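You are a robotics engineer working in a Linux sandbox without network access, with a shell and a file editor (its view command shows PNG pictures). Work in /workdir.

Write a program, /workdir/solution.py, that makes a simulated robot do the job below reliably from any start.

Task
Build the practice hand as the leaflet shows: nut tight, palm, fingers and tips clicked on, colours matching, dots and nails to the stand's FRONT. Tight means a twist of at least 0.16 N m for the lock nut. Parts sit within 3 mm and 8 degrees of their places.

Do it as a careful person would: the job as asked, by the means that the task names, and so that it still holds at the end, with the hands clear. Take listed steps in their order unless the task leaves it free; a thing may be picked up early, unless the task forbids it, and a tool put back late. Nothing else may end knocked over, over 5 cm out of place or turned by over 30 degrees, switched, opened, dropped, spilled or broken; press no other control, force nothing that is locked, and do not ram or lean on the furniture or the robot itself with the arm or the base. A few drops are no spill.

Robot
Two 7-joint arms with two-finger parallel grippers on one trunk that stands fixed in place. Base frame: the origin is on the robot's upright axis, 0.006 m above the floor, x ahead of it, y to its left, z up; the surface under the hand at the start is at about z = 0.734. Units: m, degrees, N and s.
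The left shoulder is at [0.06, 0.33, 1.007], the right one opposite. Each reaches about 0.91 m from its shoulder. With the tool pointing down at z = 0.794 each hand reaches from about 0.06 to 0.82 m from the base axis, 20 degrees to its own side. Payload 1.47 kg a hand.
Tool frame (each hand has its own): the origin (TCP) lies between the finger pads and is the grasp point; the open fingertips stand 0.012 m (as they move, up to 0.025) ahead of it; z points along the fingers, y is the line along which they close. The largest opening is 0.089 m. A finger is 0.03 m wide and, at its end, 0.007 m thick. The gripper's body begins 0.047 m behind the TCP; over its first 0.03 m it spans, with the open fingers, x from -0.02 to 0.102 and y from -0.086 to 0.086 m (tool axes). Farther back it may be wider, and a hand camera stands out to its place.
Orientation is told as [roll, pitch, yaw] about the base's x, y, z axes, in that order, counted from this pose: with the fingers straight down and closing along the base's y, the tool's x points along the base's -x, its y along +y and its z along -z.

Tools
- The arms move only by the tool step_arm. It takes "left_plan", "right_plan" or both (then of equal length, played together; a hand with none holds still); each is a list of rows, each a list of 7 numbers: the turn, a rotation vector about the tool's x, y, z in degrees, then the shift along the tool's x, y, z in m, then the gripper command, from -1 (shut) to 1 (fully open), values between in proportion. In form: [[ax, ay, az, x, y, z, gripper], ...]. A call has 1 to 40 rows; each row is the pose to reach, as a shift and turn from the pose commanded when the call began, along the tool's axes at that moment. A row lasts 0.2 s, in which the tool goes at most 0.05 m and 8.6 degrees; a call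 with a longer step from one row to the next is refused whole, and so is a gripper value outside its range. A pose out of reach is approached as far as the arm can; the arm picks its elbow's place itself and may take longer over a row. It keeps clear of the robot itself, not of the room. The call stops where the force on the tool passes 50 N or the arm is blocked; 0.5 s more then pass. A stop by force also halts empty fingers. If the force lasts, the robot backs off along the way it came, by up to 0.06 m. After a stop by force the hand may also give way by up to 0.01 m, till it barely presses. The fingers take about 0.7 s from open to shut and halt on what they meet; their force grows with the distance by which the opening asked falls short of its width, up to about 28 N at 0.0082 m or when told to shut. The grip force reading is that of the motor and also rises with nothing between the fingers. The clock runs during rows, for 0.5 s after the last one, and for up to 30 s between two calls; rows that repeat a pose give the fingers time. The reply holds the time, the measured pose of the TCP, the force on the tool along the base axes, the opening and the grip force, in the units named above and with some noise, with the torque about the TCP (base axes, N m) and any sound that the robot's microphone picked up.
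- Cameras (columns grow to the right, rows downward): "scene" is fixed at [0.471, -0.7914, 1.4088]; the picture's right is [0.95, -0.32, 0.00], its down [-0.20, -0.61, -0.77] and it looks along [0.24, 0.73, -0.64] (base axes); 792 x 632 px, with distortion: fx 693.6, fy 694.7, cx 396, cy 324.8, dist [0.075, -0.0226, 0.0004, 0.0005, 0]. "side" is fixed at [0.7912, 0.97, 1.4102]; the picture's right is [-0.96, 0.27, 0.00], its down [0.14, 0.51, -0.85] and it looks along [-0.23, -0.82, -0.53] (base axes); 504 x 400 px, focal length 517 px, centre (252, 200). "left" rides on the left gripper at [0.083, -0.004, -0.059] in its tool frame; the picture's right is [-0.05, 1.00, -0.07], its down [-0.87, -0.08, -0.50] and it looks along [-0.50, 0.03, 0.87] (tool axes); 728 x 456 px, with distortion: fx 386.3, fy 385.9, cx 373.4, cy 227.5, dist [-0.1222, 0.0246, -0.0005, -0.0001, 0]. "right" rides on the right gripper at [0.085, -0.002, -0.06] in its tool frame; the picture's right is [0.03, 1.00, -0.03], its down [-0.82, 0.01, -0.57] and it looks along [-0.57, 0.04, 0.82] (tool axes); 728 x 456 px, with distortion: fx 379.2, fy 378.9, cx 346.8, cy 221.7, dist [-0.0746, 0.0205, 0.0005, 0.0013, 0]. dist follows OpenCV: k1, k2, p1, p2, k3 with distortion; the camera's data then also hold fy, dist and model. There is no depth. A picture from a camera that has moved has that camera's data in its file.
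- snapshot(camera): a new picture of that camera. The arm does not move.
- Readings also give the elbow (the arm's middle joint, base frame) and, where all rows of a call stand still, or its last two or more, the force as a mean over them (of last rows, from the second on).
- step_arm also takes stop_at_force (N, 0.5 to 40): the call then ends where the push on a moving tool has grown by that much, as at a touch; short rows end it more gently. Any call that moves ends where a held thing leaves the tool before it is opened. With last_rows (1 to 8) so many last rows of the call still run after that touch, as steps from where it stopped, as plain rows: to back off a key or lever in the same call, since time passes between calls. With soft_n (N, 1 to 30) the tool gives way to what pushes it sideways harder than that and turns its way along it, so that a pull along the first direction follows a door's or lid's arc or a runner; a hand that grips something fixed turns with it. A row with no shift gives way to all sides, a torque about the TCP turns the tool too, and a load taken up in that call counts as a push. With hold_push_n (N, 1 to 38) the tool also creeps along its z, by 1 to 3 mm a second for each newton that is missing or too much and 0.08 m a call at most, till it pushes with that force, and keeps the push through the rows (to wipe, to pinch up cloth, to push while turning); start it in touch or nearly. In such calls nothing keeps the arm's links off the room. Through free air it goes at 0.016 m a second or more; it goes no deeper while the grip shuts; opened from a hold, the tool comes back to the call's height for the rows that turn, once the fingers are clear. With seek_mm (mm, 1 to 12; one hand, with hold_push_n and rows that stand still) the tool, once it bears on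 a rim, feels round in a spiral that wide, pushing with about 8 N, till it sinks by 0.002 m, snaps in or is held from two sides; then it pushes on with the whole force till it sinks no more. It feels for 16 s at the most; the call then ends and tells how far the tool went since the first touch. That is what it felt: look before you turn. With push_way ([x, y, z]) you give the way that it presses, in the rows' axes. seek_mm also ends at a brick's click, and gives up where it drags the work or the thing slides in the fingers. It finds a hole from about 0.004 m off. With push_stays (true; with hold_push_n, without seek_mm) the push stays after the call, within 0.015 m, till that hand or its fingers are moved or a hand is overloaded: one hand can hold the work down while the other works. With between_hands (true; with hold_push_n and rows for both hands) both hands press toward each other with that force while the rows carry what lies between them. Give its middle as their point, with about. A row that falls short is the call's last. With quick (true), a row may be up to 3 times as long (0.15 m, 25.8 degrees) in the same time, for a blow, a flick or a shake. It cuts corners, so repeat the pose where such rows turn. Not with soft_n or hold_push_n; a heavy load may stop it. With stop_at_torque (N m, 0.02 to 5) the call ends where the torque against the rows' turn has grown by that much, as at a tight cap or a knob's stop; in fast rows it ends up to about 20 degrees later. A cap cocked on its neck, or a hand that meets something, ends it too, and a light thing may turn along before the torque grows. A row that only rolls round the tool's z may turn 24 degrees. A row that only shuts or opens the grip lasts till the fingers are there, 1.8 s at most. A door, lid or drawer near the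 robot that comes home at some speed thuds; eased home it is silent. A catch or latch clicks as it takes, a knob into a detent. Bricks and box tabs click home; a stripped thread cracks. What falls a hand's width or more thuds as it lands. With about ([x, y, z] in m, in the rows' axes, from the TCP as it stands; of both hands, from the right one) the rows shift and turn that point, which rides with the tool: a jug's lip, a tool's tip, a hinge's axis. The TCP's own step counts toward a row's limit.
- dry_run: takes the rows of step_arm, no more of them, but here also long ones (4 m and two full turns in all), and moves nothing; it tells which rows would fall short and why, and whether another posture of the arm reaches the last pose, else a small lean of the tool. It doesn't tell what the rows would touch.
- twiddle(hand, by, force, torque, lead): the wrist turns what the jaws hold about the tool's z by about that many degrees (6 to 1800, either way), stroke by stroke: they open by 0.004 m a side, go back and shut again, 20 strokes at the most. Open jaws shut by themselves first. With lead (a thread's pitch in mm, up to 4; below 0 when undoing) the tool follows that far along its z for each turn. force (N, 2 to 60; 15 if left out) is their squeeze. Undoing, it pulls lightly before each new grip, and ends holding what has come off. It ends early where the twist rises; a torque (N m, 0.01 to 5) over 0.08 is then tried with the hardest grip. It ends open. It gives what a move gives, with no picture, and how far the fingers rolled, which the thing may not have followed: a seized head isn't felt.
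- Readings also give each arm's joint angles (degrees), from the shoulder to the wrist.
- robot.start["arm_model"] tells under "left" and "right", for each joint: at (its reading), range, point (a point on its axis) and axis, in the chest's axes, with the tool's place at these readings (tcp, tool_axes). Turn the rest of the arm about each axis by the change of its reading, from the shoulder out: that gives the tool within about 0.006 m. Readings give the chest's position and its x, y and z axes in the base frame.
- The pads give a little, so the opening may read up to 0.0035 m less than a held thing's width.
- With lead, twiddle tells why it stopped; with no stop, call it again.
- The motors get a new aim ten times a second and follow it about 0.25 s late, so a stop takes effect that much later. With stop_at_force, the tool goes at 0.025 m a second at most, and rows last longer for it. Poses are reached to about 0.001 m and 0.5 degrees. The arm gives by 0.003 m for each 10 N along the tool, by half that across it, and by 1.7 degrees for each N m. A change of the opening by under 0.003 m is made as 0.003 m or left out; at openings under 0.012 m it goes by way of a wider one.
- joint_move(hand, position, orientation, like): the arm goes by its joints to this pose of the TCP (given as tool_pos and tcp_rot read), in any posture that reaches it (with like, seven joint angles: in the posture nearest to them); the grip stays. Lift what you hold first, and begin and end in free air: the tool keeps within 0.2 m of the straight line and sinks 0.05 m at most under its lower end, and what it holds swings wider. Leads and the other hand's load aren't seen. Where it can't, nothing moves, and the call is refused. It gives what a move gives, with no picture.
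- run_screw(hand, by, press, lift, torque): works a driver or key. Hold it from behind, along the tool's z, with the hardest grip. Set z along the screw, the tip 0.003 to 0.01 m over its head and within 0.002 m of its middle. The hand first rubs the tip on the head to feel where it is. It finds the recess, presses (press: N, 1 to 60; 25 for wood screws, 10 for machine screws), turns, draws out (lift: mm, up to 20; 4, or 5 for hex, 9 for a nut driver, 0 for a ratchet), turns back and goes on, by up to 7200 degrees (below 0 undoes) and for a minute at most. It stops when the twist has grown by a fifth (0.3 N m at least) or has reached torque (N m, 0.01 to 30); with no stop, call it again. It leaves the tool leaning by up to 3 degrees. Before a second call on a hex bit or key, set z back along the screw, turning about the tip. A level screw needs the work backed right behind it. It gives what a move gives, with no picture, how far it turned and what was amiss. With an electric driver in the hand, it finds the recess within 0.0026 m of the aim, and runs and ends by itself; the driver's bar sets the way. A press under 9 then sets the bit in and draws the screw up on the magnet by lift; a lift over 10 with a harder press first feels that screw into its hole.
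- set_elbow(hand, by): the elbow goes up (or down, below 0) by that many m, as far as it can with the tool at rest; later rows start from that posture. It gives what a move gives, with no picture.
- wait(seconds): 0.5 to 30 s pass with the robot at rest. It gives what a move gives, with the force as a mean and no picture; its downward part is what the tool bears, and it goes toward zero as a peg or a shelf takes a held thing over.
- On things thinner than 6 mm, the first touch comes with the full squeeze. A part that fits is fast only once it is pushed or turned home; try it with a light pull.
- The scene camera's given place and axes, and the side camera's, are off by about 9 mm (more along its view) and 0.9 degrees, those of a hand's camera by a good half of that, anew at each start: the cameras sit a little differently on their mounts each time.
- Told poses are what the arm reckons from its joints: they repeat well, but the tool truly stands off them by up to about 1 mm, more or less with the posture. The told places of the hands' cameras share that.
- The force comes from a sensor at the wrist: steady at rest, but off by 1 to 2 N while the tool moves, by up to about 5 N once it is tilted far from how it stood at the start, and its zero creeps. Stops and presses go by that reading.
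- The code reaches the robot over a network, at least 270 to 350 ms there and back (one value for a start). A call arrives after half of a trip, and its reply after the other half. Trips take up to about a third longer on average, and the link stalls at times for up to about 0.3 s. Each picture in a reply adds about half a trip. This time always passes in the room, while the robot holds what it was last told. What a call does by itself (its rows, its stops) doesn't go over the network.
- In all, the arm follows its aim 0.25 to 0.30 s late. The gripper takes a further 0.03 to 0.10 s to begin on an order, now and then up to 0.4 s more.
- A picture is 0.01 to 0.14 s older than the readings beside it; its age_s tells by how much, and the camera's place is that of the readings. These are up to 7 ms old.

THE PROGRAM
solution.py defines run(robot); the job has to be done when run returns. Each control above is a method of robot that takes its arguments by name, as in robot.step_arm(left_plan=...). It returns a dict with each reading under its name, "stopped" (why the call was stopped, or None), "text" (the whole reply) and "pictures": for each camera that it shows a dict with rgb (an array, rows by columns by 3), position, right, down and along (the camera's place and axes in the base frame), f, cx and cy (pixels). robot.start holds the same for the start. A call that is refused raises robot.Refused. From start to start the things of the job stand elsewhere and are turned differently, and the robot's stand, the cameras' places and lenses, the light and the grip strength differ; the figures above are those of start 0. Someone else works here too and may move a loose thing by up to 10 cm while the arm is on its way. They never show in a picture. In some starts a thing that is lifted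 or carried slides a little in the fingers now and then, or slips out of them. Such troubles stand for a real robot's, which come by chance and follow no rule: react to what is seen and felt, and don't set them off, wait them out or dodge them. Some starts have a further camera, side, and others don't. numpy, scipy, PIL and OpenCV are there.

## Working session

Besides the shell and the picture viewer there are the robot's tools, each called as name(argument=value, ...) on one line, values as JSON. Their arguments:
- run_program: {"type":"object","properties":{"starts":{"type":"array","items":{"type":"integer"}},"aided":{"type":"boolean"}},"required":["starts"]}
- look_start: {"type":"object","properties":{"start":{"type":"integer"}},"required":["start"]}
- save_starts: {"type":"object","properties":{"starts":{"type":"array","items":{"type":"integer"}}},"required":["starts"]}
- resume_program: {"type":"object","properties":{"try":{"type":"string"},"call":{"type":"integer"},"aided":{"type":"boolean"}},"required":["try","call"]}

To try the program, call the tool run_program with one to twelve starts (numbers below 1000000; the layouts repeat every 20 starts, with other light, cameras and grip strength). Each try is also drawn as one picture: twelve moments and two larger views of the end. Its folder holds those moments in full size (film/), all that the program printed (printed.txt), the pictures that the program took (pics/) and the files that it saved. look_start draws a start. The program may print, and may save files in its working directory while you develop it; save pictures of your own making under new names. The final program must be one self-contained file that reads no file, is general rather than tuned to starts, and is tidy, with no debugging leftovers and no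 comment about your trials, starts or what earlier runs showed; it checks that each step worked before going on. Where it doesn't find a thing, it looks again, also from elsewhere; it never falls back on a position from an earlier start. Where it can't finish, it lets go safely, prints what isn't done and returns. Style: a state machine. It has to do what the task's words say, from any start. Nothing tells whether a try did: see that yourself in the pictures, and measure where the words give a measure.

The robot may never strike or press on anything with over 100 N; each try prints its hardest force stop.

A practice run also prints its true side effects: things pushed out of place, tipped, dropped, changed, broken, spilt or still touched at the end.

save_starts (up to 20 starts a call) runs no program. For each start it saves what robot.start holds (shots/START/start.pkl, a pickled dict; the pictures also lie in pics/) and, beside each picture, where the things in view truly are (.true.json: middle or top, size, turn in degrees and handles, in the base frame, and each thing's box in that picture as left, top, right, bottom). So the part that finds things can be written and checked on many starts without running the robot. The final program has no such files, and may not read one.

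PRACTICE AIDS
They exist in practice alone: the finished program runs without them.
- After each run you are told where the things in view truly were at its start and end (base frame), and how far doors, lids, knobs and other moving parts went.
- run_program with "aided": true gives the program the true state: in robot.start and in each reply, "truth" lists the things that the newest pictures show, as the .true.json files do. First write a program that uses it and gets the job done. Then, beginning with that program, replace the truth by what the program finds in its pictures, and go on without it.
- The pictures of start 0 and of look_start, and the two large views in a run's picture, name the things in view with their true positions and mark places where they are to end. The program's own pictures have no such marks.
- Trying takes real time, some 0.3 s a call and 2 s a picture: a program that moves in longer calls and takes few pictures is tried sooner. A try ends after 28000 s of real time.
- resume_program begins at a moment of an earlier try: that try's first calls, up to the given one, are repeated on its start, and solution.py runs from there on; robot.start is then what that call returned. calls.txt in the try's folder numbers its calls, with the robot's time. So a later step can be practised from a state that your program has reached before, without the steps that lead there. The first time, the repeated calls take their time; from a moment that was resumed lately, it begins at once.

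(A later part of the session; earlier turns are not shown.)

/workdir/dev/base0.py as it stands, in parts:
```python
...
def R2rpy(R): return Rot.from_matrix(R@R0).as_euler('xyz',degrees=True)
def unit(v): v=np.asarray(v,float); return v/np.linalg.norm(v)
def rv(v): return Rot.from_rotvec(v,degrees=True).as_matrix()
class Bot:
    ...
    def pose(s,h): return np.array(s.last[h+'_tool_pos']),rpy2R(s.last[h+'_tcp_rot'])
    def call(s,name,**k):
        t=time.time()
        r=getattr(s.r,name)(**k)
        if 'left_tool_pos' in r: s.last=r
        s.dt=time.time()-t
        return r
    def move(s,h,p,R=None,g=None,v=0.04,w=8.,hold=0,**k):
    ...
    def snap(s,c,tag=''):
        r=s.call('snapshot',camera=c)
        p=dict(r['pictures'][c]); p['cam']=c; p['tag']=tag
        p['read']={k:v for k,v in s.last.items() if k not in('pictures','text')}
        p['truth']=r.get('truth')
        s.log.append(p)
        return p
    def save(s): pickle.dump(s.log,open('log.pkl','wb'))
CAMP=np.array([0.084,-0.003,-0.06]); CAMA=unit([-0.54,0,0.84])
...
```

View /workdir/runs/002_start0/film.png

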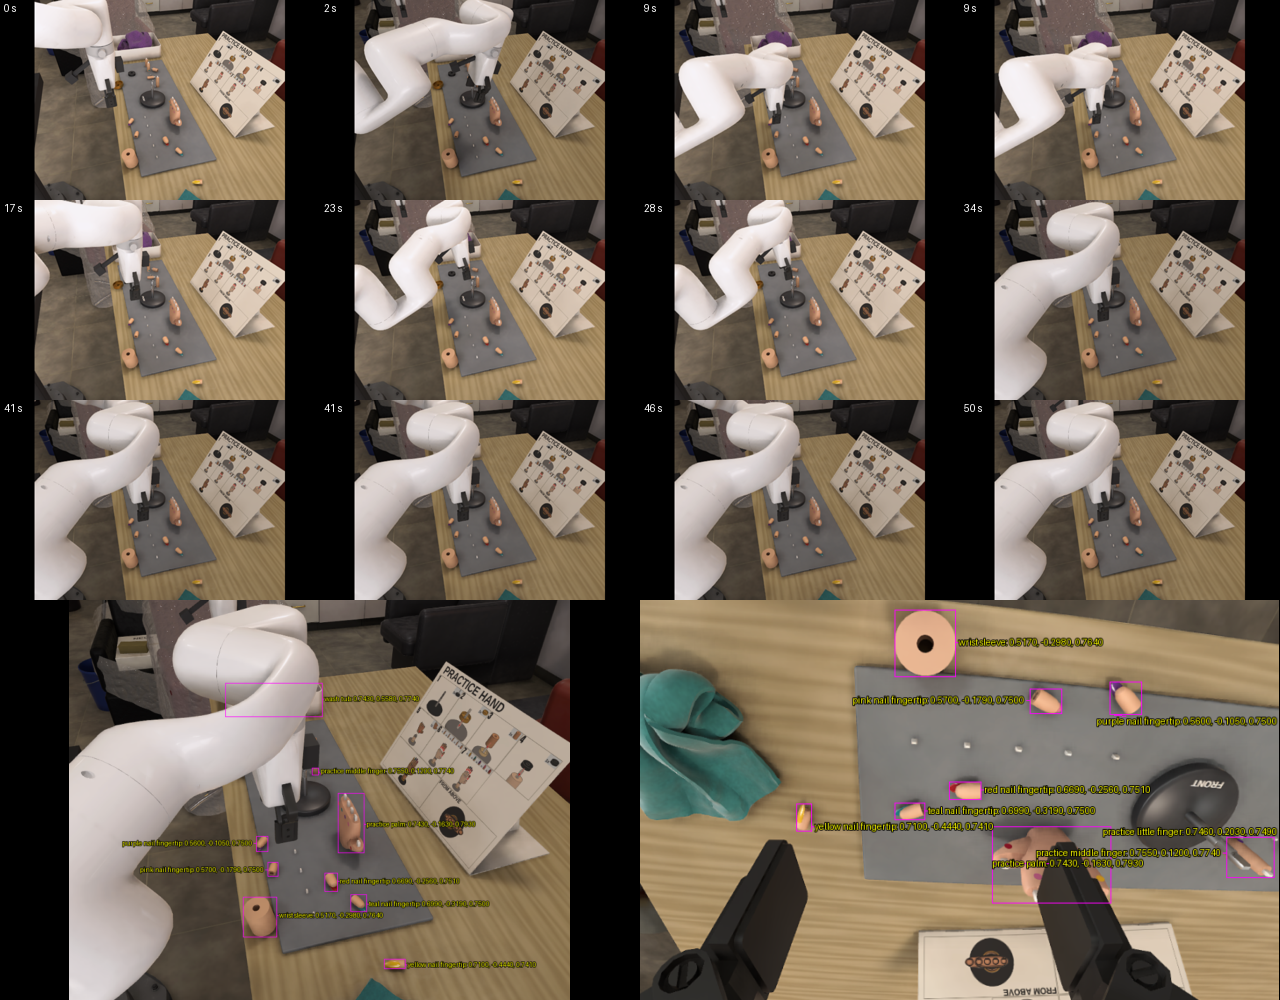

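```bash
cd /workdir && cat > dev/mont.py <<'E'
import sys,pickle,numpy as np,cv2
def mont(ims,cols,out,sc=1.0,rot=True,labels=None):
    L=[]
    for i,im in enumerate(ims):
        if rot: im=im[::-1,::-1]
        im=cv2.resize(np.ascontiguousarray(im),None,fx=sc,fy=sc,interpolation=cv2.INTER_CUBIC if sc>1 else cv2.INTER_AREA)
        cv2.putText(im,str(labels[i] if labels else i),(4,16),0,0.5,(255,255,0),1)
        L.append(im)
    h=max(i.shape[0] for i in L);w=max(i.shape[1] for i in L)
    rows=(len(L)+cols-1)//cols
    W=np.zeros((rows*h,cols*w,3),np.uint8)
    for i,im in enumerate(L): W[i//cols*h:i//cols*h+im.shape[0],i%cols*w:i%cols*w+im.shape[1]]=im
    cv2.imwrite(out,W[...,::-1])
if __name__=='__main__':
    log=pickle.load(open(sys.argv[1]+'/log.pkl','rb'))
    idx=[int(a) for a in sys.argv[4:]]
    mont([log[i]['rgb'] for i in idx],int(sys.argv[2]),'/workdir/v/m.png',float(sys.argv[3]),labels=idx)
E
python3 dev/mont.py runs/002_start0 2 1.2 2 3 4 5 6 8
```

```text
(no output)
```

View /workdir/v/m.png

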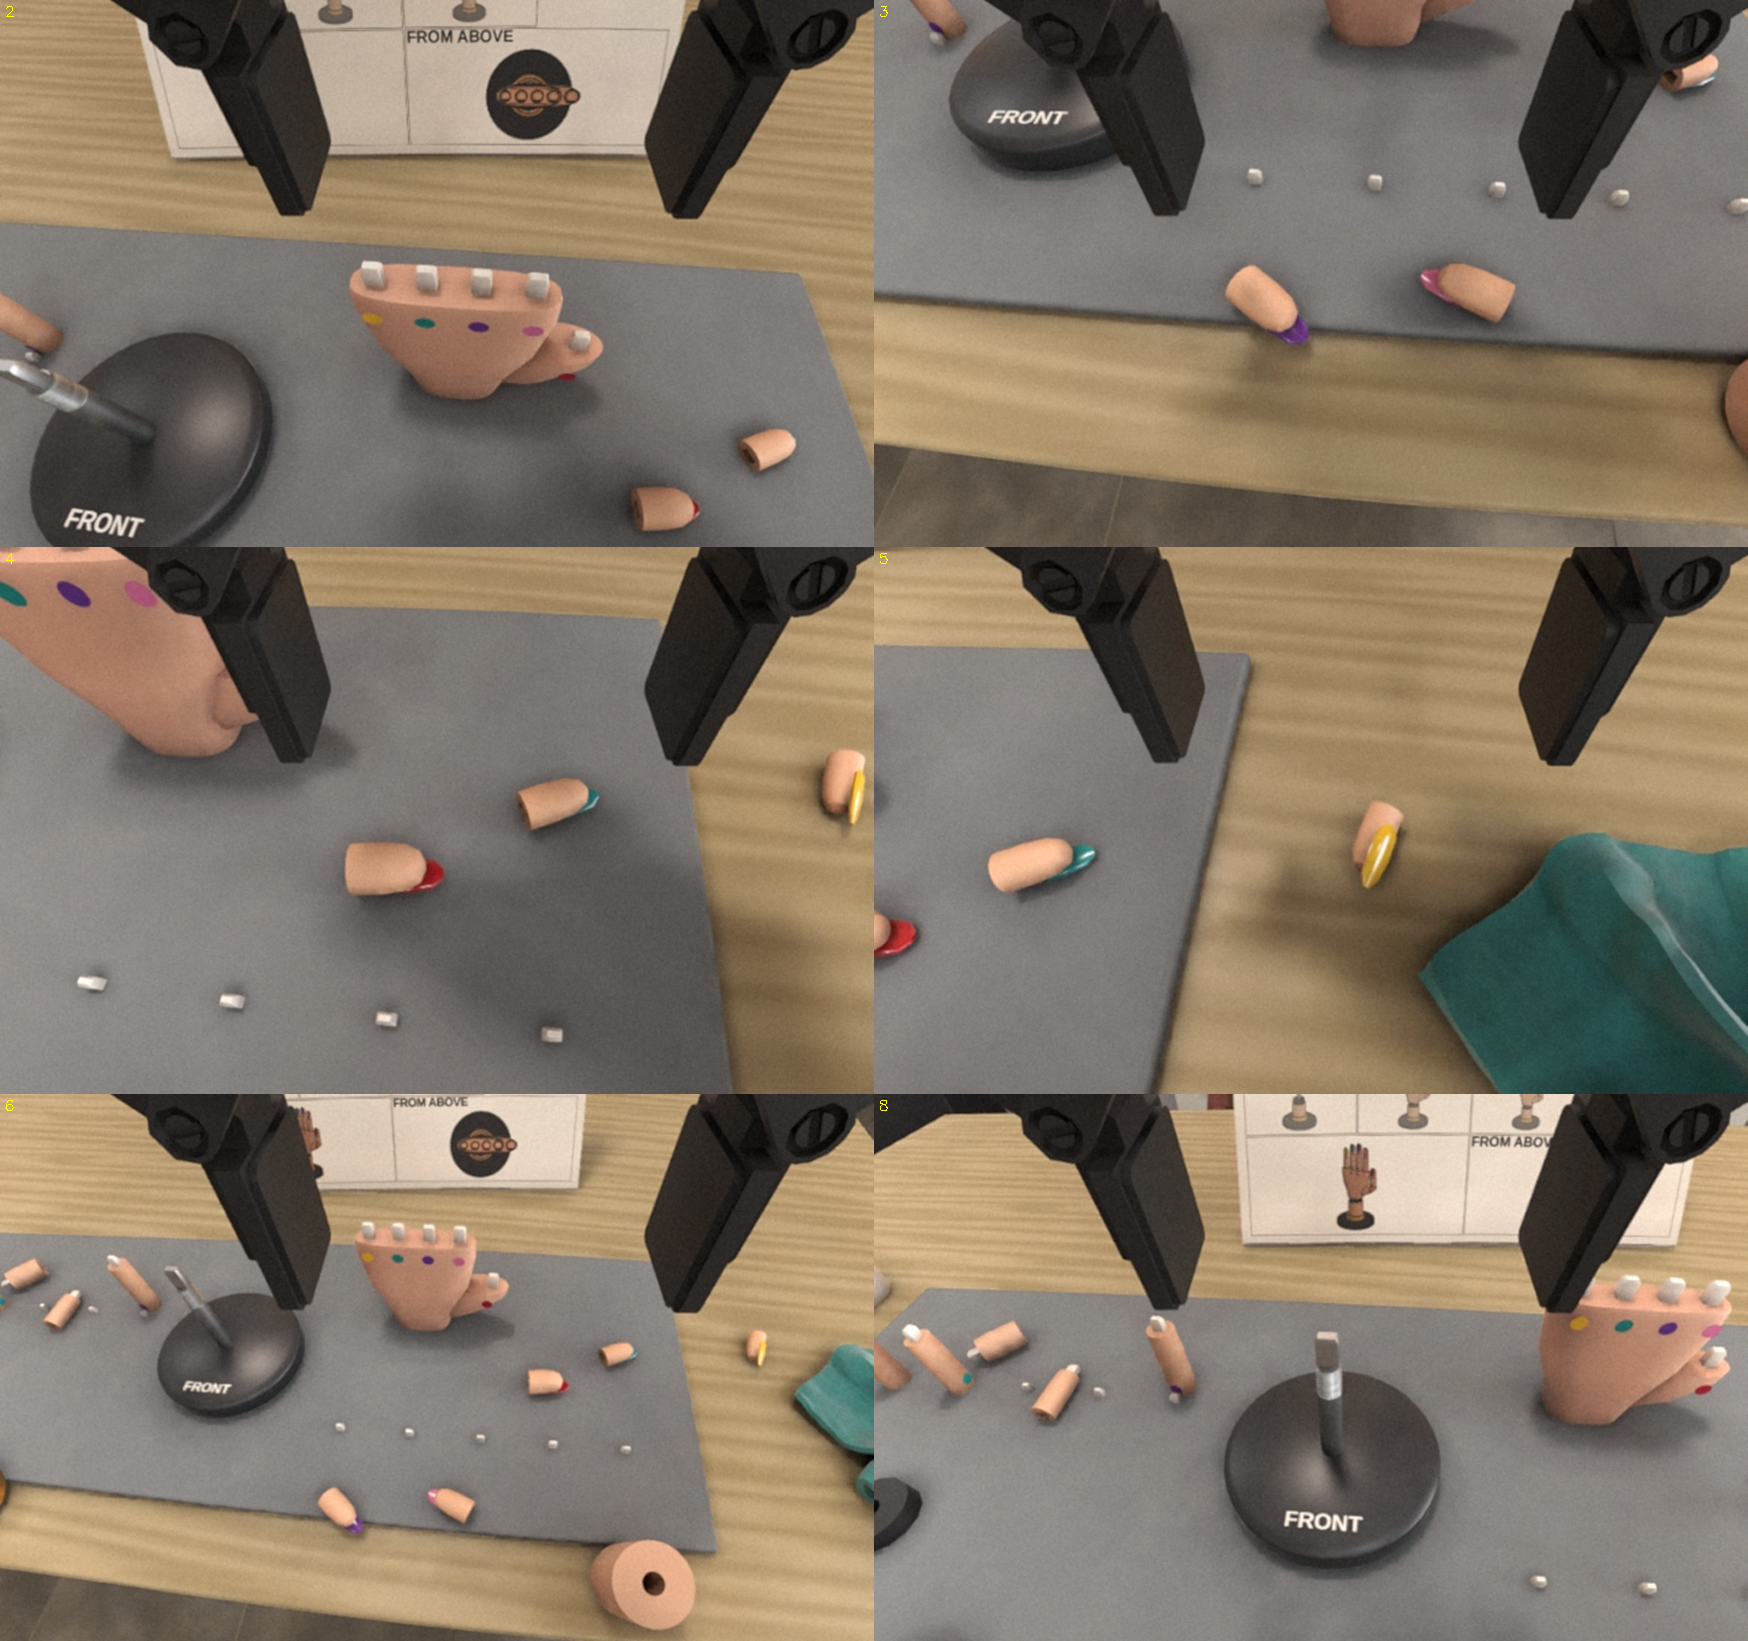

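```bash
cd /workdir && python3 dev/mont.py runs/002_start0 2 1.3 15 16 17 18
```

```text
(no output)
```

View /workdir/v/m.png

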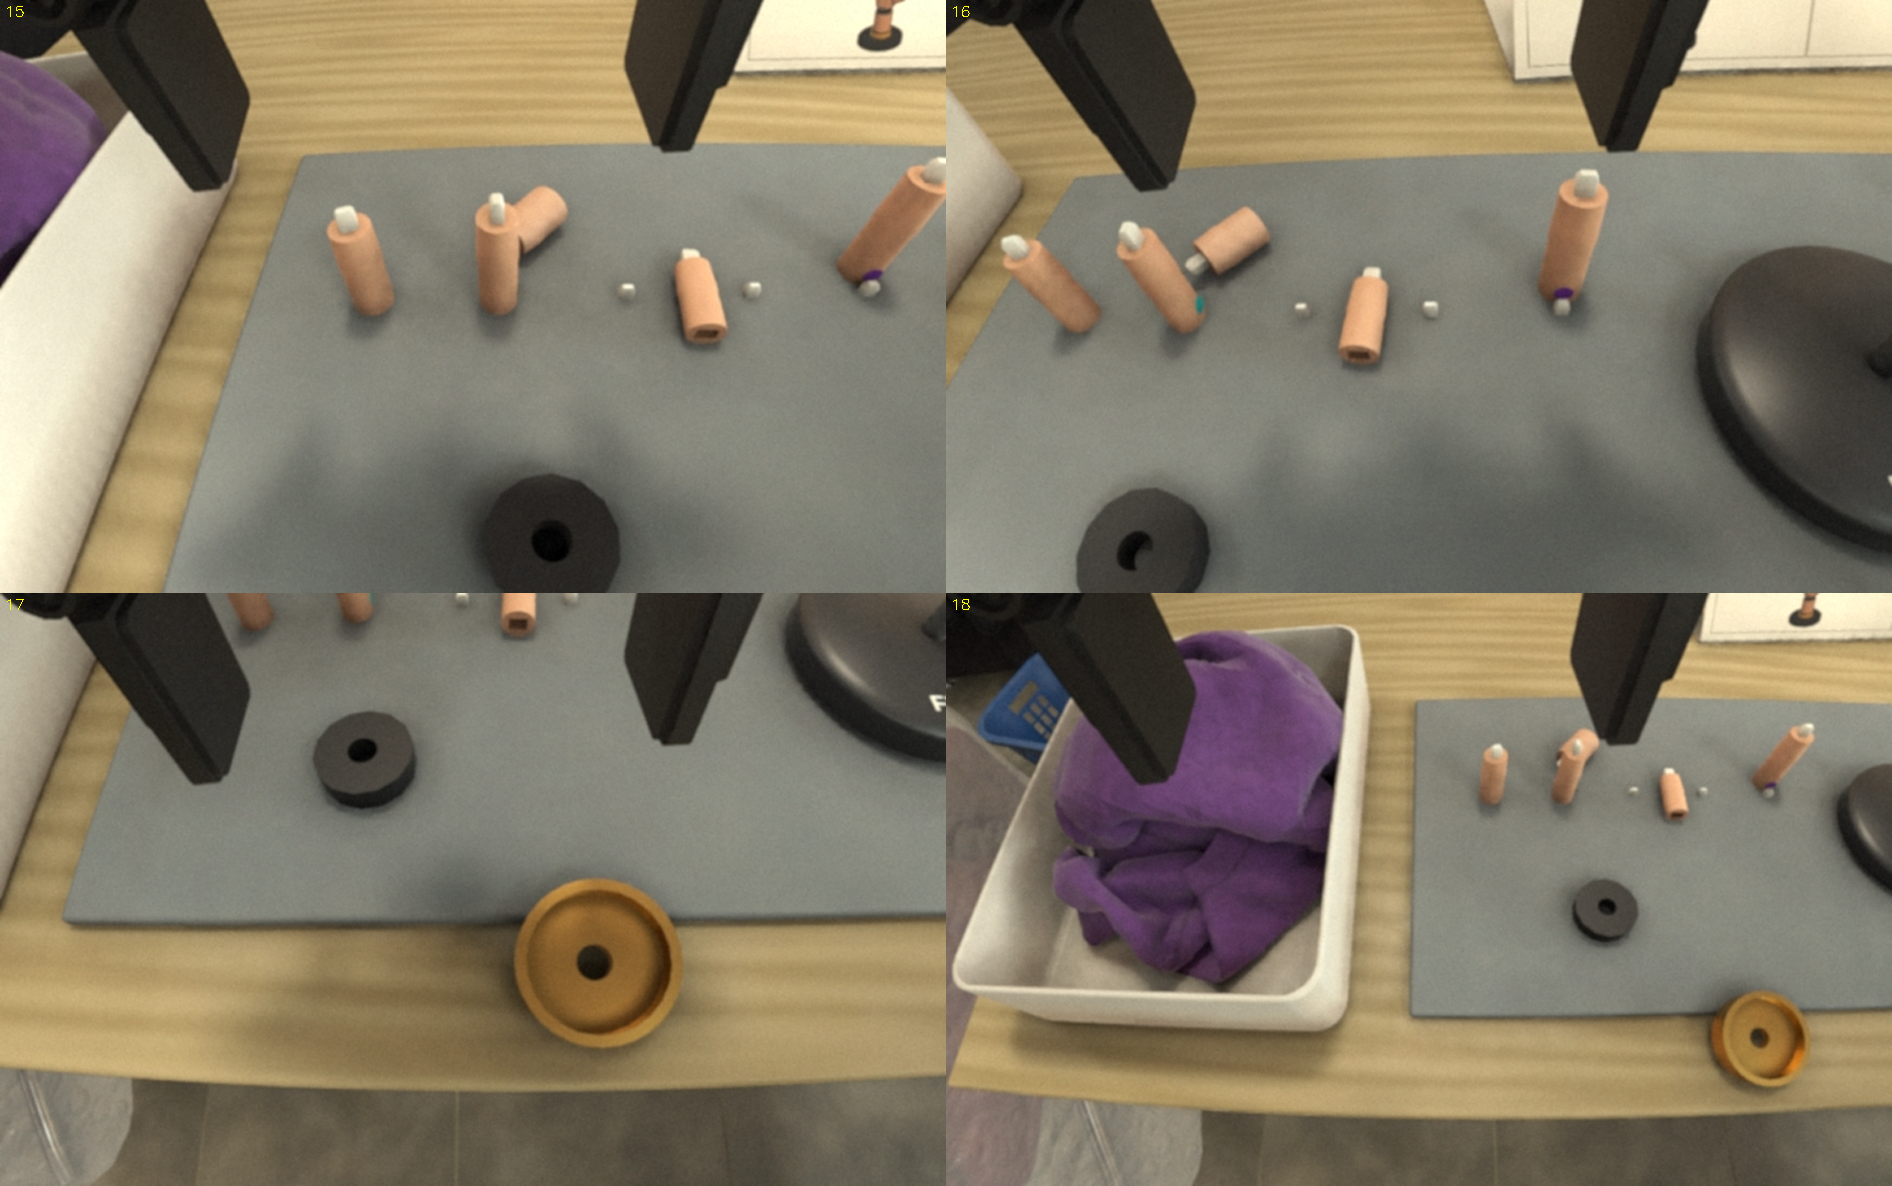

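```bash
cd /workdir && cat > /tmp/k.py <<'E'
import pickle,numpy as np
from scipy.spatial.transform import Rotation as Rot
np.set_printoptions(precision=4,suppress=True,linewidth=150)
for s in (0,7):
  d=pickle.load(open(f'shots/{s}/start.pkl','rb'))
  for h in ('left','right'):
    m=d['arm_model'][h]
    P=np.array(m['point']+[m['tcp']]);A=np.array(m['axis']);T=np.array(m['tool_axes'])
    for i in range(7):
        R=Rot.from_rotvec(-A[i]/np.linalg.norm(A[i])*m['at'][i],degrees=True).as_matrix()
        P[i+1:]=(P[i+1:]-P[i])@R.T+P[i];A[i+1:]=A[i+1:]@R.T;T=T@R.T
    print(s,h);print(np.c_[P[:7],A]);print(P[7]);print(T)
for s in range(20):
  d=pickle.load(open(f'shots/{s}/start.pkl','rb'))
  print(s,d['chest position'],d['left_joint angles'],d['right_joint angles'],d['left_tcp_rot'],d['right_tcp_rot'])
R0=np.diag([-1.,1.,-1.])
for s in range(20):
  d=pickle.load(open(f'shots/{s}/start.pkl','rb'))
  o=''
  for h in ('left','right'):
    R=Rot.from_euler('xyz',d[h+'_tcp_rot'],degrees=True).as_matrix()@R0;p=d['pictures'][h]
    o+=f"{(R.T@(p['position']-d[h+'_tool_pos'])).round(3)} {(R.T@p['along']).round(2)} {p['f']} {p['rgb'].shape[:2]} | "
  p=d['pictures']['scene']
  print(s,o,p['position'].round(2),p['rgb'].shape[:2],p['f'])
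E
python3 /tmp/k.py; pip list 2>/dev/null; which gcc g++ cc
```

```text
0 left
[[ 0.06    0.33    0.      0.      0.     -1.    ]
 [ 0.06    0.33    0.     -0.      1.      0.    ]
 [ 0.06    0.33    0.293   0.     -0.     -1.    ]
 [ 0.1125  0.33    0.293  -0.0002  1.      0.    ]
 [ 0.0351  0.3299  0.6355 -0.0001  0.     -1.    ]
 [ 0.0351  0.3299  0.6355 -0.0002  1.      0.0001]
 [-0.041   0.3299  0.7325 -0.      0.0001 -1.    ]]
[-0.041   0.3299  0.8823]
[[-1.     -0.0002  0.    ]
 [ 0.0002 -1.     -0.0001]
 [ 0.     -0.0001  1.    ]]
0 right
[[ 0.06   -0.33    0.      0.      0.      1.    ]
 [ 0.06   -0.33    0.      0.      1.      0.    ]
 [ 0.06   -0.33    0.293  -0.      0.      1.    ]
 [ 0.1124 -0.3301  0.293   0.0002  1.     -0.0001]
 [ 0.0349 -0.3299  0.6355  0.      0.0002  1.    ]
 [ 0.0349 -0.3299  0.6355  0.0001  1.     -0.0002]
 [-0.0411 -0.3299  0.7326 -0.      0.0002  1.    ]]
[-0.041  -0.3299  0.8824]
[[-1.      0.0001  0.    ]
 [-0.0001 -1.      0.0002]
 [-0.      0.0002  1.    ]]
7 left
[[ 0.06    0.33    0.      0.      0.     -1.    ]
 [ 0.06    0.33    0.      0.0001  1.      0.    ]
 [ 0.06    0.33    0.293  -0.0001  0.     -1.    ]
 [ 0.1125  0.33    0.293   0.      0.9999 -0.    ]
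 [ 0.035   0.33    0.6355 -0.0001 -0.     -1.    ]
 [ 0.035   0.33    0.6355 -0.0001  1.     -0.    ]
 [-0.041   0.33    0.7325 -0.0002  0.0001 -1.    ]]
[-0.0411  0.33    0.8823]
[[-1.     -0.0002  0.0002]
 [ 0.0001 -1.     -0.0001]
 [ 0.0002 -0.0001  1.    ]]
7 right
[[ 0.06   -0.33    0.      0.      0.      1.    ]
 [ 0.06   -0.33    0.      0.      1.      0.    ]
 [ 0.06   -0.33    0.293   0.      0.      1.    ]
 [ 0.1125 -0.33    0.293   0.      1.     -0.    ]
 [ 0.035  -0.33    0.6355  0.0001 -0.      1.    ]
 [ 0.035  -0.33    0.6355  0.      1.      0.    ]
 [-0.041  -0.33    0.7325  0.0001 -0.      1.    ]]
[-0.041  -0.3301  0.8823]
[[-1.      0.0001  0.0001]
 [-0.0001 -1.     -0.    ]
 [ 0.0001 -0.      1.    ]]
0 [0.0002, -0.0, 1.0071] [-23.6, 8.4, -14.9, 103.6, 2.3, 68.3, 140.7] [101.5, -26.3, -74.7, 118.0, -26.9, 71.4, -142.6] [0.0, 0.0, 0.0] [-0.1, -0.1, 0.1]
1 [-0.0, 0.0001, 1.0069] [-35.3, -14.7, -5.8, 108.9, -1.5, 85.8, 139.1] [58.5, -25.0, -20.9, 120.6, -8.7, 83.0, -139.5] [0.0, 0.0, 0.0] [0.0, 0.0, 0.0]
2 [-0.0001, 0.0001, 1.007] [106.2, -26.7, -92.1, 107.0, -27.8, 73.9, -157.8] [-44.5, -15.7, 11.8, 117.2, 3.2, 78.1, 146.3] [0.0, 0.0, 0.0] [0.0, 0.0, 0.0]
3 [0.0001, -0.0, 1.0069] [-22.4, 7.7, -21.1, 96.8, 2.8, 75.9, 136.0] [89.3, -39.1, -59.1, 121.8, -33.2, 82.5, -138.2] [0.1, 0.0, 0.0] [-0.2, 0.0, 0.2]
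4 [0.0001, 0.0, 1.0071] [-14.9, 8.2, -27.9, 97.3, 3.9, 75.5, 136.4] [91.0, -38.7, -51.1, 117.7, -29.2, 89.0, -132.6] [0.0, 0.0, 0.0] [0.0, -0.1, -0.1]
5 [-0.0001, -0.0, 1.007] [-39.3, -14.9, -6.0, 110.4, -1.5, 84.3, 135.1] [56.5, -22.9, -19.0, 119.4, -7.3, 82.5, -140.0] [0.0, 0.0, 0.0] [0.0, 0.0, -0.1]
6 [0.0, -0.0, 1.0069] [39.1, -7.8, -10.4, 118.0, -1.5, 69.7, -150.7] [101.7, -34.0, -80.9, 104.7, -33.8, 82.8, -152.6] [0.0, 0.0, 0.0] [0.0, 0.0, -0.1]
7 [0.0, 0.0001, 1.0071] [72.1, -26.5, -40.7, 117.3, -17.2, 83.8, -143.6] [65.9, -22.1, -37.1, 120.8, -13.4, 77.6, -146.2] [0.2, 0.0, -0.1] [0.0, 0.1, 0.0]
8 [-0.0001, -0.0001, 1.0071] [-42.0, -15.3, -5.9, 115.2, -1.6, 80.1, 132.4] [66.6, -15.4, -37.8, 122.9, -10.0, 69.7, -146.7] [0.0, 0.1, -0.1] [0.0, 0.0, 0.0]
9 [-0.0001, 0.0, 1.007] [-37.8, -14.8, -6.0, 110.0, -1.6, 84.8, 136.6] [64.8, -11.9, -34.1, 112.7, -6.8, 77.2, -147.1] [0.0, 0.1, 0.0] [0.0, 0.0, -0.1]
10 [-0.0, 0.0001, 1.0072] [-22.6, 7.8, -14.8, 100.6, 2.1, 71.9, 142.1] [88.0, -38.0, -53.6, 115.6, -29.7, 89.3, -138.4] [0.0, 0.0, 0.0] [0.1, 0.0, -0.2]
11 [-0.0001, -0.0, 1.007] [71.7, -27.4, -42.8, 125.8, -18.8, 75.9, -142.9] [103.5, -24.6, -76.6, 115.9, -25.3, 71.9, -143.5] [0.0, 0.0, 0.1] [-0.1, 0.0, 0.0]
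12 [-0.0001, -0.0001, 1.0072] [-41.7, -15.1, -0.4, 116.9, 0.0, 78.3, 138.0] [64.8, -29.0, -38.3, 128.1, -18.0, 76.1, -145.4] [-0.2, 0.1, 0.0] [0.0, 0.0, 0.0]
13 [-0.0, -0.0001, 1.0069] [53.8, -18.9, -27.7, 122.4, -9.0, 74.7, -150.1] [53.8, -18.2, -15.5, 118.2, -4.9, 79.3, -140.3] [0.0, 0.0, 0.1] [0.0, 0.0, 0.3]
14 [0.0002, 0.0, 1.0071] [-38.1, -15.3, -11.9, 123.6, -3.2, 71.5, 131.5] [12.3, 7.2, 16.9, 96.5, -2.1, 76.6, -150.4] [-0.1, 0.0, 0.1] [0.0, 0.0, 0.0]
15 [0.0001, 0.0001, 1.007] [39.8, -26.7, -18.7, 117.8, -8.3, 87.8, -156.6] [47.7, -15.8, -9.6, 116.8, -2.7, 78.7, -140.9] [0.0, 0.0, 0.0] [0.0, -0.1, -0.1]
16 [-0.0002, 0.0, 1.0071] [-95.0, -29.6, 81.6, 106.1, 29.8, 80.1, 159.7] [-66.1, 28.7, 89.0, 107.4, -29.9, 74.4, -148.4] [0.0, 0.0, -0.1] [0.0, 0.0, 0.0]
17 [-0.0001, 0.0001, 1.0069] [46.6, -29.9, -25.4, 129.0, -12.6, 78.8, -153.3] [47.7, -15.6, -9.5, 116.2, -2.6, 79.2, -141.0] [0.0, 0.0, 0.0] [0.0, 0.0, 0.0]
18 [0.0, 0.0, 1.0069] [-35.7, -14.6, -5.9, 108.3, -1.5, 86.2, 138.6] [65.9, -21.6, -37.4, 122.3, -13.4, 75.5, -146.2] [0.0, 0.0, 0.0] [0.0, 0.0, 0.0]
19 [-0.0003, -0.0, 1.0069] [-51.1, -14.8, 3.3, 110.7, 0.9, 84.2, 132.0] [-31.8, -15.2, -6.0, 113.7, -1.6, 81.4, 142.7] [-0.1, 0.0, 0.0] [0.0, 0.0, 0.0]
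0 [ 0.081 -0.004 -0.059] [-0.5   0.03  0.87] 386.3 (456, 728) | [ 0.084 -0.003 -0.06 ] [-0.57  0.04  0.82] 379.2 (456, 728) |  [ 0.47 -0.79  1.41] (632, 792) 693.6
1 [ 0.091  0.003 -0.059] [-0.5   0.03  0.86] 366.3 (456, 728) | [ 0.085  0.    -0.064] [-0.52 -0.05  0.85] 340.1 (456, 728) |  [0.34 1.01 1.93] (632, 792) 861.9
2 [ 0.085  0.005 -0.061] [-0.48 -0.04  0.87] 385.9 (456, 728) | [ 0.091  0.004 -0.061] [-0.5   0.01  0.86] 331.3 (456, 728) |  [ 0.52 -0.83  1.54] (632, 792) 879.2
3 [ 0.085 -0.006 -0.064] [-0.57  0.05  0.82] 377.0 (456, 728) | [ 0.091 -0.002 -0.061] [-0.56  0.02  0.83] 349.3 (456, 728) |  [ 0.67 -0.66  1.48] (632, 792) 681.8
4 [ 0.089 -0.003 -0.061] [-0.49  0.02  0.87] 364.3 (456, 728) | [ 0.088 -0.006 -0.064] [-0.58 -0.01  0.82] 354.8 (456, 728) |  [0.69 0.83 1.68] (632, 792) 853.4
5 [ 0.088 -0.005 -0.06 ] [-0.55  0.06  0.83] 367.9 (456, 728) | [ 0.091  0.002 -0.064] [-0.59 -0.02  0.81] 362.0 (456, 728) |  [0.14 0.51 1.73] (632, 792) 861.9
6 [ 0.084 -0.006 -0.062] [-0.59  0.03  0.81] 352.1 (456, 728) | [ 0.084  0.004 -0.058] [-0.52  0.03  0.85] 357.6 (456, 728) |  [0.45 0.5  1.61] (632, 792) 647.3
7 [ 0.085  0.002 -0.063] [-0.46  0.04  0.88] 373.6 (456, 728) | [ 0.085 -0.005 -0.064] [-0.53 -0.02  0.85] 365.0 (456, 728) |  [0.33 0.71 1.4 ] (632, 792) 701.4
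8 [ 0.092 -0.004 -0.06 ] [-0.49  0.    0.87] 345.2 (456, 728) | [ 0.086  0.002 -0.058] [-0.57  0.01  0.82] 412.1 (456, 728) |  [0.24 0.64 1.73] (632, 792) 861.9
9 [ 0.084  0.002 -0.059] [-0.5   0.06  0.86] 406.5 (456, 728) | [ 0.085 -0.004 -0.061] [-0.58  0.04  0.81] 370.8 (456, 728) |  [ 0.43 -0.91  1.68] (632, 792) 853.4
10 [ 0.085  0.004 -0.063] [-0.52  0.02  0.86] 344.9 (456, 728) | [ 0.092  0.004 -0.063] [-0.54  0.04  0.84] 346.7 (456, 728) |  [0.54 0.85 1.58] (632, 792) 836.6
11 [ 0.091  0.005 -0.062] [-0.58 -0.05  0.81] 334.3 (456, 728) | [ 0.092  0.003 -0.061] [-0.46 -0.    0.89] 313.6 (456, 728) |  [0.44 0.48 1.63] (632, 792) 681.0
12 [ 0.086  0.005 -0.064] [-0.47 -0.05  0.88] 328.3 (456, 728) | [ 0.092 -0.001 -0.064] [-0.52  0.02  0.85] 341.5 (456, 728) |  [ 0.41 -0.73  1.42] (632, 792) 726.4
13 [ 0.092  0.005 -0.064] [-0.46 -0.    0.89] 339.2 (456, 728) | [ 0.093 -0.007 -0.062] [-0.55  0.    0.84] 358.3 (456, 728) |  [ 0.28 -0.82  1.67] (632, 792) 844.9
14 [ 0.087  0.002 -0.059] [-0.51  0.04  0.86] 379.9 (456, 728) | [ 0.086 -0.002 -0.064] [-0.44 -0.01  0.9 ] 329.6 (456, 728) |  [0.52 0.82 1.7 ] (632, 792) 840.3
15 [ 0.092  0.006 -0.065] [-0.46  0.07  0.89] 389.9 (456, 728) | [ 0.089  0.003 -0.058] [-0.47 -0.05  0.88] 356.2 (456, 728) |  [ 0.43 -0.93  1.55] (632, 792) 853.4
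16 [ 0.086 -0.006 -0.063] [-0.54 -0.06  0.84] 348.6 (456, 728) | [ 0.085 -0.003 -0.061] [-0.47 -0.01  0.88] 355.6 (456, 728) |  [0.69 0.64 1.6 ] (632, 792) 631.5
17 [ 0.09   0.002 -0.059] [-0.46  0.06  0.89] 345.7 (456, 728) | [ 0.09   0.004 -0.061] [-0.53 -0.01  0.85] 371.3 (456, 728) |  [ 0.54 -0.5   1.6 ] (632, 792) 661.5
18 [ 0.085 -0.005 -0.06 ] [-0.49 -0.02  0.87] 395.5 (456, 728) | [ 0.091 -0.005 -0.058] [-0.57 -0.02  0.82] 338.5 (456, 728) |  [0.3  0.78 1.65] (632, 792) 850.8
19 [ 0.085 -0.004 -0.059] [-0.52 -0.01  0.85] 317.4 (456, 728) | [ 0.089 -0.006 -0.06 ] [-0.5  -0.04  0.87] 385.9 (456, 728) |  [0.43 0.65 1.85] (632, 792) 782.8which: no gcc in (/usr/local/sbin:/usr/local/bin:/usr/sbin:/usr/bin:/sbin:/bin)
which: no g++ in (/usr/local/sbin:/usr/local/bin:/usr/sbin:/usr/bin:/sbin:/bin)
which: no cc in (/usr/local/sbin:/usr/local/bin:/usr/sbin:/usr/bin:/sbin:/bin)
```

```bash
cd /workdir/dev && cat > kin0.py <<'E'
UPPER=np.array([0.0525,0,0.293]); FORE=np.array([-0.0775,0,0.3425]); HAND=np.array([-0.076,0,0.247])
LOW=np.array([-175,-116,-175,-3,-175,-95,-175.]); HIGH=np.array([175,118,175,181,175,178,175.])
SH={'left':np.array([0.06,0.33,1.007]),'right':np.array([0.06,-0.33,1.007])}
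SG={'left':np.array([-1,1,-1,1,-1,1,-1.]),'right':np.ones(7)}
FLIP=np.diag([-1.,-1.,1.])
def rot(ax,a):
    a=np.radians(np.asarray(a,float)); c,s=np.cos(a),np.sin(a); R=np.zeros(a.shape+(3,3)); i,j=(ax+1)%3,(ax+2)%3
    R[...,ax,ax]=1; R[...,i,i]=c; R[...,j,j]=c; R[...,i,j]=-s; R[...,j,i]=s; return R
def wrap(a): return (a+180)%360-180
def fk(h,q):
    q=np.asarray(q)*SG[h]
    R3=rot(2,q[...,0])@rot(1,q[...,1])@rot(2,q[...,2]); R4=R3@rot(1,q[...,3]); R6=R4@rot(2,q[...,4])@rot(1,q[...,5])
    E=SH[h]+R3@UPPER; W=E+R4@FORE
    return W+R6@HAND,R6@rot(2,q[...,6])@FLIP,E,W
def ik(h,p,R,step=3.):
    q7=np.repeat(np.arange(-174,175,step),2); sg=np.tile([1,-1],len(q7)//2)
    R6=R@FLIP@rot(2,-q7); w=p-R6@HAND-SH[h]; d=np.linalg.norm(w,axis=1); w=w/d[:,None]
    a,b=np.linalg.norm(UPPER),np.linalg.norm(FORE)
    with np.errstate(invalid='ignore'):
        q4=np.degrees(np.arccos((d*d-a*a-b*b)/(2*a*b))+np.arctan2(UPPER[0],UPPER[2])-np.arctan2(FORE[0],FORE[2]))
        w3=UPPER+rot(1,q4)@FORE; al=np.degrees(np.arctan2(w3[:,0],w3[:,2])); ga=np.radians(q4-al)
        wx=(w*R6[:,:,0]).sum(1); wz=(w*R6[:,:,2]).sum(1)
        q6=wrap(np.degrees(np.arctan2(-wx,wz)+sg*np.arccos(np.cos(ga)/np.hypot(wx,wz))))
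    ok=np.isfinite(q6); q7,R6,w,q4,al,q6=q7[ok],R6[ok],w[ok],q4[ok],al[ok],q6[ok]
    f=(R6@rot(1,-q6))[:,:,2]; y=np.cross(w,f); y/=np.linalg.norm(y,axis=1)[:,None]
    R3=np.stack([np.cross(y,w),y,w],2)@rot(1,-al); R4=R3@rot(1,q4)
    q5=np.degrees(np.arctan2(-(R4[:,:,0]*R6[:,:,1]).sum(1),(R4[:,:,1]*R6[:,:,1]).sum(1)))
    q1=np.degrees(np.arctan2(R3[:,1,2],R3[:,0,2])); q2=np.degrees(np.arccos(R3[:,2,2])); q3=np.degrees(np.arctan2(R3[:,2,1],-R3[:,2,0]))
    Q=np.r_[np.c_[q1,q2,q3,q4,q5,q6,q7],np.c_[wrap(q1+180),-q2,wrap(q3+180),q4,q5,q6,q7]]*SG[h]
    return Q[((Q>LOW+5)&(Q<HIGH-5)).all(1)]
def best(h,p,R):
    Q=ik(h,p,R)
    if not len(Q): return None
    _,_,E,W=fk(h,Q)
    c=-E[:,2]*3+(((Q-(LOW+HIGH)/2)/((HIGH-LOW)/2))**4).sum(1)
    return Q[np.argmin(c)]
def jmove(b,h,p,R):
    q=best(h,p,R)
    if q is None: print('no ik',h,np.round(p,3)); return False
    t=b.last['time_s']
    try:
        r=b.call('joint_move',hand=h,position=[float(x) for x in p],orientation=[float(x) for x in R2rpy(R)],like=[float(x) for x in q])
    except b.r.Refused as e:
        print('refused',h,np.round(p,3),q.round(0),str(e)[:300]); return False
    p1,R1=b.pose(h)
    print('jm',h,q.round(0),(r[h+'_joint angles']-q).round(1),((p1-p)*1e3).round(1),Rot.from_matrix(R.T@R1).as_rotvec(degrees=True).round(2),r['stopped'],round(r['time_s']-t,1),round(b.dt,1))
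    return True
def tool(z,x):
    z=unit(z); y=unit(np.cross(z,x)); return np.stack([np.cross(y,z),y,z],1)
def aim(target,dist,az,el,roll=0):
    R=rv([0,0,az])@rv([0,-(57.3-el),0])@R0@rv(CAMA*roll)
    c=np.asarray(target)-dist*(R@rv([0,0,0])@unit(CAMA+[0.15,0,0.1]))
    return c-R@CAMP,R
E
cat > ex2.py <<'E'
def run(robot):
    np.set_printoptions(suppress=True,linewidth=200)
    b=Bot(robot)
    b.move('left',[0.42,0.40,1.1]); b.move('right',[0.42,-0.33,1.1])
    jmove(b,'left',np.array([0.5,0.36,1.1]),tool([0.4,0,-1],[1,0,0]))
    jmove(b,'right',np.array([0.5,-0.33,1.1]),tool([0.4,0,-1],[1,0,0]))
    b.snap('scene')
    for g in (1,0.5,0,-0.5,-1,1):
        r=b.call('step_arm',left_plan=[[0,0,0,0,0,0,g]],right_plan=[[0,0,0,0,0,0,g]])
        print(g,r['left_gripper_width'],r['right_gripper_width'],r['left_grip_force'],r['time_s'],r['left_joint angles'],r['left_tool_pos'])
        b.snap('left','g'); b.snap('right','g')
    # leaflet
    for tg,d,az,el in [([1.03,-0.02,0.88],0.36,0,40),([1.05,-0.12,0.92],0.22,0,35),([1.05,0.08,0.92],0.22,0,35)]:
        if jmove(b,'right',*aim(tg,d,az,el,180)): b.snap('right','leaf')
    jmove(b,'right',np.array([0.5,-0.33,1.1]),tool([0.4,0,-1],[1,0,0]))
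    # the left gripper seen by the right camera
    P=np.array([0.68,0.2,1.1])
    jmove(b,'right',*aim(P-[0.08,0,0],0.3,90,0,90))
    for x in ([0,0,1],[0,1,0],[0,-1,0]):
        jmove(b,'left',P,tool([1,0,0],x))
        for g in (1,-0.5,-1):
            b.call('step_arm',left_plan=[[0,0,0,0,0,0,g]])
            b.snap('right','grip')
        b.snap('scene'); b.snap('side')
    b.call('step_arm',left_plan=[[0,0,0,0,0,0,1]])
    jmove(b,'left',np.array([0.68,0.05,1.0]),tool([0,-1,-0.7],[0,0,1]))
    for i in range(6):
        p,R=b.pose('left')
        r=b.move('left',p+[0,0,0.03*(-1)**i],v=0.01); print(r['left_joint angles'],r['left_tool_pos'],r['left_tcp_rot'],r['left_ft_force'],round(b.dt,2))
    b.snap('scene')
    b.save()
E
cat base0.py kin0.py ex2.py > ../solution.py; cd .. ; python3 -c "
from solution import *
import pickle
d=pickle.load(open('shots/3/start.pkl','rb'))
for h in SH:
  p,R,E,W=fk(h,d[h+'_joint angles']);print(p,d[h+'_tool_pos'],R2rpy(R),E,d[h+'_elbow'])
  t=time.time();Q=ik(h,p,R);print(time.time()-t,len(Q),abs(fk(h,Q)[0]-p).max(),abs(fk(h,Q)[1]-R).max(),best(h,p,R))
"
```

```text
[0.44403094 0.67541428 1.0363788 ] [0.4438, 0.6754, 1.0359] [ 0.12267297 -0.05846828  0.0027905 ] [0.13396962 0.38093036 1.29079543] [0.1342, 0.3807, 1.2912]
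0.0006465911865234375 78 4.440892098500626e-16 1.5024399367853658e-15 [ 18.80288786  17.43111442 -70.13960853  96.32152958  16.70871394
  77.96653846 126.        ]
[ 0.4465831  -0.24339355  1.02270186] [0.4465, -0.2432, 1.023] [-0.19743654  0.06807009  0.13285127] [ 0.10304311 -0.49440322  1.25138519] [0.1029, -0.4941, 1.2511]
0.0003864765167236328 118 5.273559366969494e-16 1.1258355359089478e-15 [  81.2098021   -32.06573033  -55.39475677  122.55261533  -26.61930245
   78.52602261 -144.        ]
```

run_program(starts=[0], aided=true)

```text
start 0: the program ran to its end; ended at 85 s after 64 calls; force stops 0; side effects: none; picture: runs/003_start0/film.png
truly, at the start (base frame, m): wrist collar middle [0.56, 0.197, 0.746], turned -127.0 degrees; wrist sleeve middle [0.517, -0.298, 0.764], turned 105.0 degrees; lock nut middle [0.652, 0.278, 0.748], turned 5.0 degrees; practice palm middle [0.743, -0.163, 0.793], turned -94.0 degrees; practice thumb middle [0.787, 0.272, 0.752], turned -136.0 degrees; practice index finger middle [0.758, 0.341, 0.769], turned 104.0 degrees; practice middle finger middle [0.755, 0.12, 0.774], turned -98.0 degrees; practice ring finger middle [0.754, 0.286, 0.771], turned 0.0 degrees; practice little finger middle [0.746, 0.203, 0.749], turned 82.0 degrees; red nail fingertip middle [0.669, -0.256, 0.751], turned 2.0 degrees; pink nail fingertip middle [0.57, -0.179, 0.75], turned 153.0 degrees; purple nail fingertip middle [0.56, -0.105, 0.75], turned -41.0 degrees; teal nail fingertip middle [0.699, -0.319, 0.75], turned 20.0 degrees; yellow nail fingertip middle [0.71, -0.444, 0.741], turned 75.0 degrees; staff t-shirt middle [0.749, 0.561, 0.784], its own corners (two of the hem, then the upper outer ends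) [[0.799, 0.657, 0.74], [0.778, 0.626, 0.739], [0.716, 0.66, 0.769], [0.731, 0.659, 0.742]], the middle of its top edge [0.724, 0.504, 0.816], 12% lying open; wash tub middle [0.743, 0.558, 0.774], turned -4.0 degrees
truly, at the end (base frame, m): wrist collar middle [0.56, 0.197, 0.746], turned -127.0 degrees; wrist sleeve middle [0.517, -0.298, 0.764], turned 105.0 degrees; lock nut middle [0.652, 0.278, 0.748], turned 5.0 degrees; practice palm middle [0.743, -0.163, 0.793], turned -94.0 degrees; practice thumb middle [0.787, 0.272, 0.752], turned -136.0 degrees; practice index finger middle [0.758, 0.341, 0.769], turned 104.0 degrees; practice middle finger middle [0.755, 0.12, 0.774], turned -98.0 degrees; practice ring finger middle [0.754, 0.286, 0.771], turned 0.0 degrees; practice little finger middle [0.746, 0.203, 0.749], turned 82.0 degrees; red nail fingertip middle [0.669, -0.256, 0.751], turned 2.0 degrees; pink nail fingertip middle [0.57, -0.179, 0.75], turned 153.0 degrees; purple nail fingertip middle [0.56, -0.105, 0.75], turned -41.0 degrees; teal nail fingertip middle [0.699, -0.319, 0.75], turned 20.0 degrees; yellow nail fingertip middle [0.71, -0.444, 0.741], turned 75.0 degrees; practice hand stand middle [0.695, 0.015, 0.796], turned -94.0 degrees; practice hand board middle [0.705, 0.014, 0.741], turned -94.0 degrees
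 0. -24.   0. 126.  -0.  56.   0.] [ 0.  -0.1 -0.1  0.   0.   0.   0.1] [-0.1 -0.4  0.5] [ 0.03 -0.    0.19] None 3.9 2.8
1 0.0888 0.0888 0.0 13.8 [-5.8, -24.1, 0.9, 125.9, 2.6, 56.5, -6.2] [0.5001, 0.3603, 1.0999]
0.5 0.0668 0.0668 0.0 15.9 [-5.8, -24.1, 0.9, 125.9, 2.6, 56.6, -6.2] [0.5001, 0.3603, 1.0999]
0 0.044 0.044 0.0 18.2 [-5.8, -24.1, 0.9, 125.9, 2.6, 56.6, -6.2] [0.5001, 0.3603, 1.0999]
-0.5 0.022 0.022 0.1 20.4 [-5.8, -24.1, 0.9, 125.9, 2.6, 56.6, -6.2] [0.5001, 0.3603, 1.0999]
-1 0.0 0.0 21.8 22.7 [-5.8, -24.1, 0.9, 125.9, 2.6, 56.5, -6.2] [0.5001, 0.3603, 1.0999]
1 0.0888 0.0888 0.1 25.3 [-5.8, -24.1, 0.9, 125.9, 2.6, 56.6, -6.2] [0.5001, 0.3603, 1.0999]
jm right [ 52.  59. -24.  81.  58. -40. -21.] [-21.6  -0.9  35.6  -5.   -9.4 -13.8 -20.1] [0.1 0.4 0.2] [ 0.2   0.13 -0.  ] None 4.1 2.0
jm right [ 40.  97. -79.  52.  39. -16.  48.] [  2.    2.5 -17.2   7.  -37.6  -0.   51.4] [-0.2  0.2 -0.3] [-0.1  -0.27 -0.15] None 4.2 2.4
no ik right [0.907 0.077 0.926]
jm right [  0. -24.   0. 126.  -0.  56.   0.] [ 0.1 -0.2 -0.1  0.1  0.2  0.  -0.1] [-1.1  0.2  0. ] [ 0.2 -0.   0. ] None 4.2 2.4
no ik right [0.691 0.001 1.103]
solution.py:115: UserWarning: Gimbal lock detected. Setting third angle to zero since it is not possible to uniquely determine all angles.
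  jmove(b,'left',P,tool([1,0,0],x))
jm left [ 47.  21. -29. 128.  23. -55.  -3.] [ 96.5 -76.9 -68.   -7.3  -0.8 -22.  -64.1] [-0.1 -0.5 -0.6] [ 0.   -0.06 -0.19] None 3.9 2.8
jm left [ 34.  19. -14. 127.  25. -57.  81.] [-1.4 -0.3  1.8 -0.1  0.3  0.1 -0.8] [0.1 0.  0.2] [0.2 0.  0. ] None 5.3 2.9
jm left [ 61.  25. -46. 129.  21. -53. -84.] [ 0.2 -0.1 -0.4  0.  -0.6  0.2  0.2] [0.3 0.1 0.2] [-0.1  0.2  0.2] None 5.6 3.0
jm left [ -9.  36.  27.  80.  44.  62. -99.] [-0.4  0.2  0.7  0.  -0.4 -0.2  0.1] [ 0.2 -0.2  0.3] [ 0.04 -0.01  0.11] None 3.5 2.0
[-9.5, 35.2, 27.5, 77.7, 43.2, 64.0, -95.8] [0.6798, 0.0498, 1.0306] [-0.1, 54.9, 89.8] [1.0, 0.1, -2.1] 1.18
[-9.7, 36.6, 27.6, 80.2, 43.8, 61.4, -98.8] [0.6802, 0.0503, 1.0] [-0.1, 55.0, 89.9] [1.0, -0.1, -1.6] 0.93
[-9.6, 35.1, 27.6, 77.9, 43.1, 63.9, -95.9] [0.6797, 0.0501, 1.0303] [-0.2, 54.9, 89.8] [1.0, 0.2, -2.0] 0.95
[-9.8, 36.6, 27.8, 80.4, 43.8, 61.2, -98.9] [0.6799, 0.0501, 0.9994] [-0.1, 55.0, 89.9] [0.8, 0.2, -1.8] 0.96
[-9.7, 35.2, 27.8, 77.9, 43.0, 63.8, -95.8] [0.6797, 0.0501, 1.03] [-0.2, 54.9, 89.8] [0.9, -0.1, -2.2] 1.1
[-9.9, 36.6, 28.0, 80.3, 43.7, 61.2, -98.8] [0.6796, 0.0499, 0.9999] [-0.1, 55.0, 89.9] [1.0, -0.3, -2.0] 0.89
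```

```bash
cd /workdir && python3 -c "
import pickle
log=pickle.load(open('runs/003_start0/log.pkl','rb'))
print([(i,p['cam'],p['tag']) for i,p in enumerate(log)])"; python3 dev/mont.py runs/003_start0 3 0.9 13 14 2 6 8 10 18 23 28
```

```text
[(0, 'scene', ''), (1, 'left', 'g'), (2, 'right', 'g'), (3, 'left', 'g'), (4, 'right', 'g'), (5, 'left', 'g'), (6, 'right', 'g'), (7, 'left', 'g'), (8, 'right', 'g'), (9, 'left', 'g'), (10, 'right', 'g'), (11, 'left', 'g'), (12, 'right', 'g'), (13, 'right', 'leaf'), (14, 'right', 'leaf'), (15, 'right', 'grip'), (16, 'right', 'grip'), (17, 'right', 'grip'), (18, 'scene', ''), (19, 'side', ''), (20, 'right', 'grip'), (21, 'right', 'grip'), (22, 'right', 'grip'), (23, 'scene', ''), (24, 'side', ''), (25, 'right', 'grip'), (26, 'right', 'grip'), (27, 'right', 'grip'), (28, 'scene', ''), (29, 'side', ''), (30, 'scene', '')]
```

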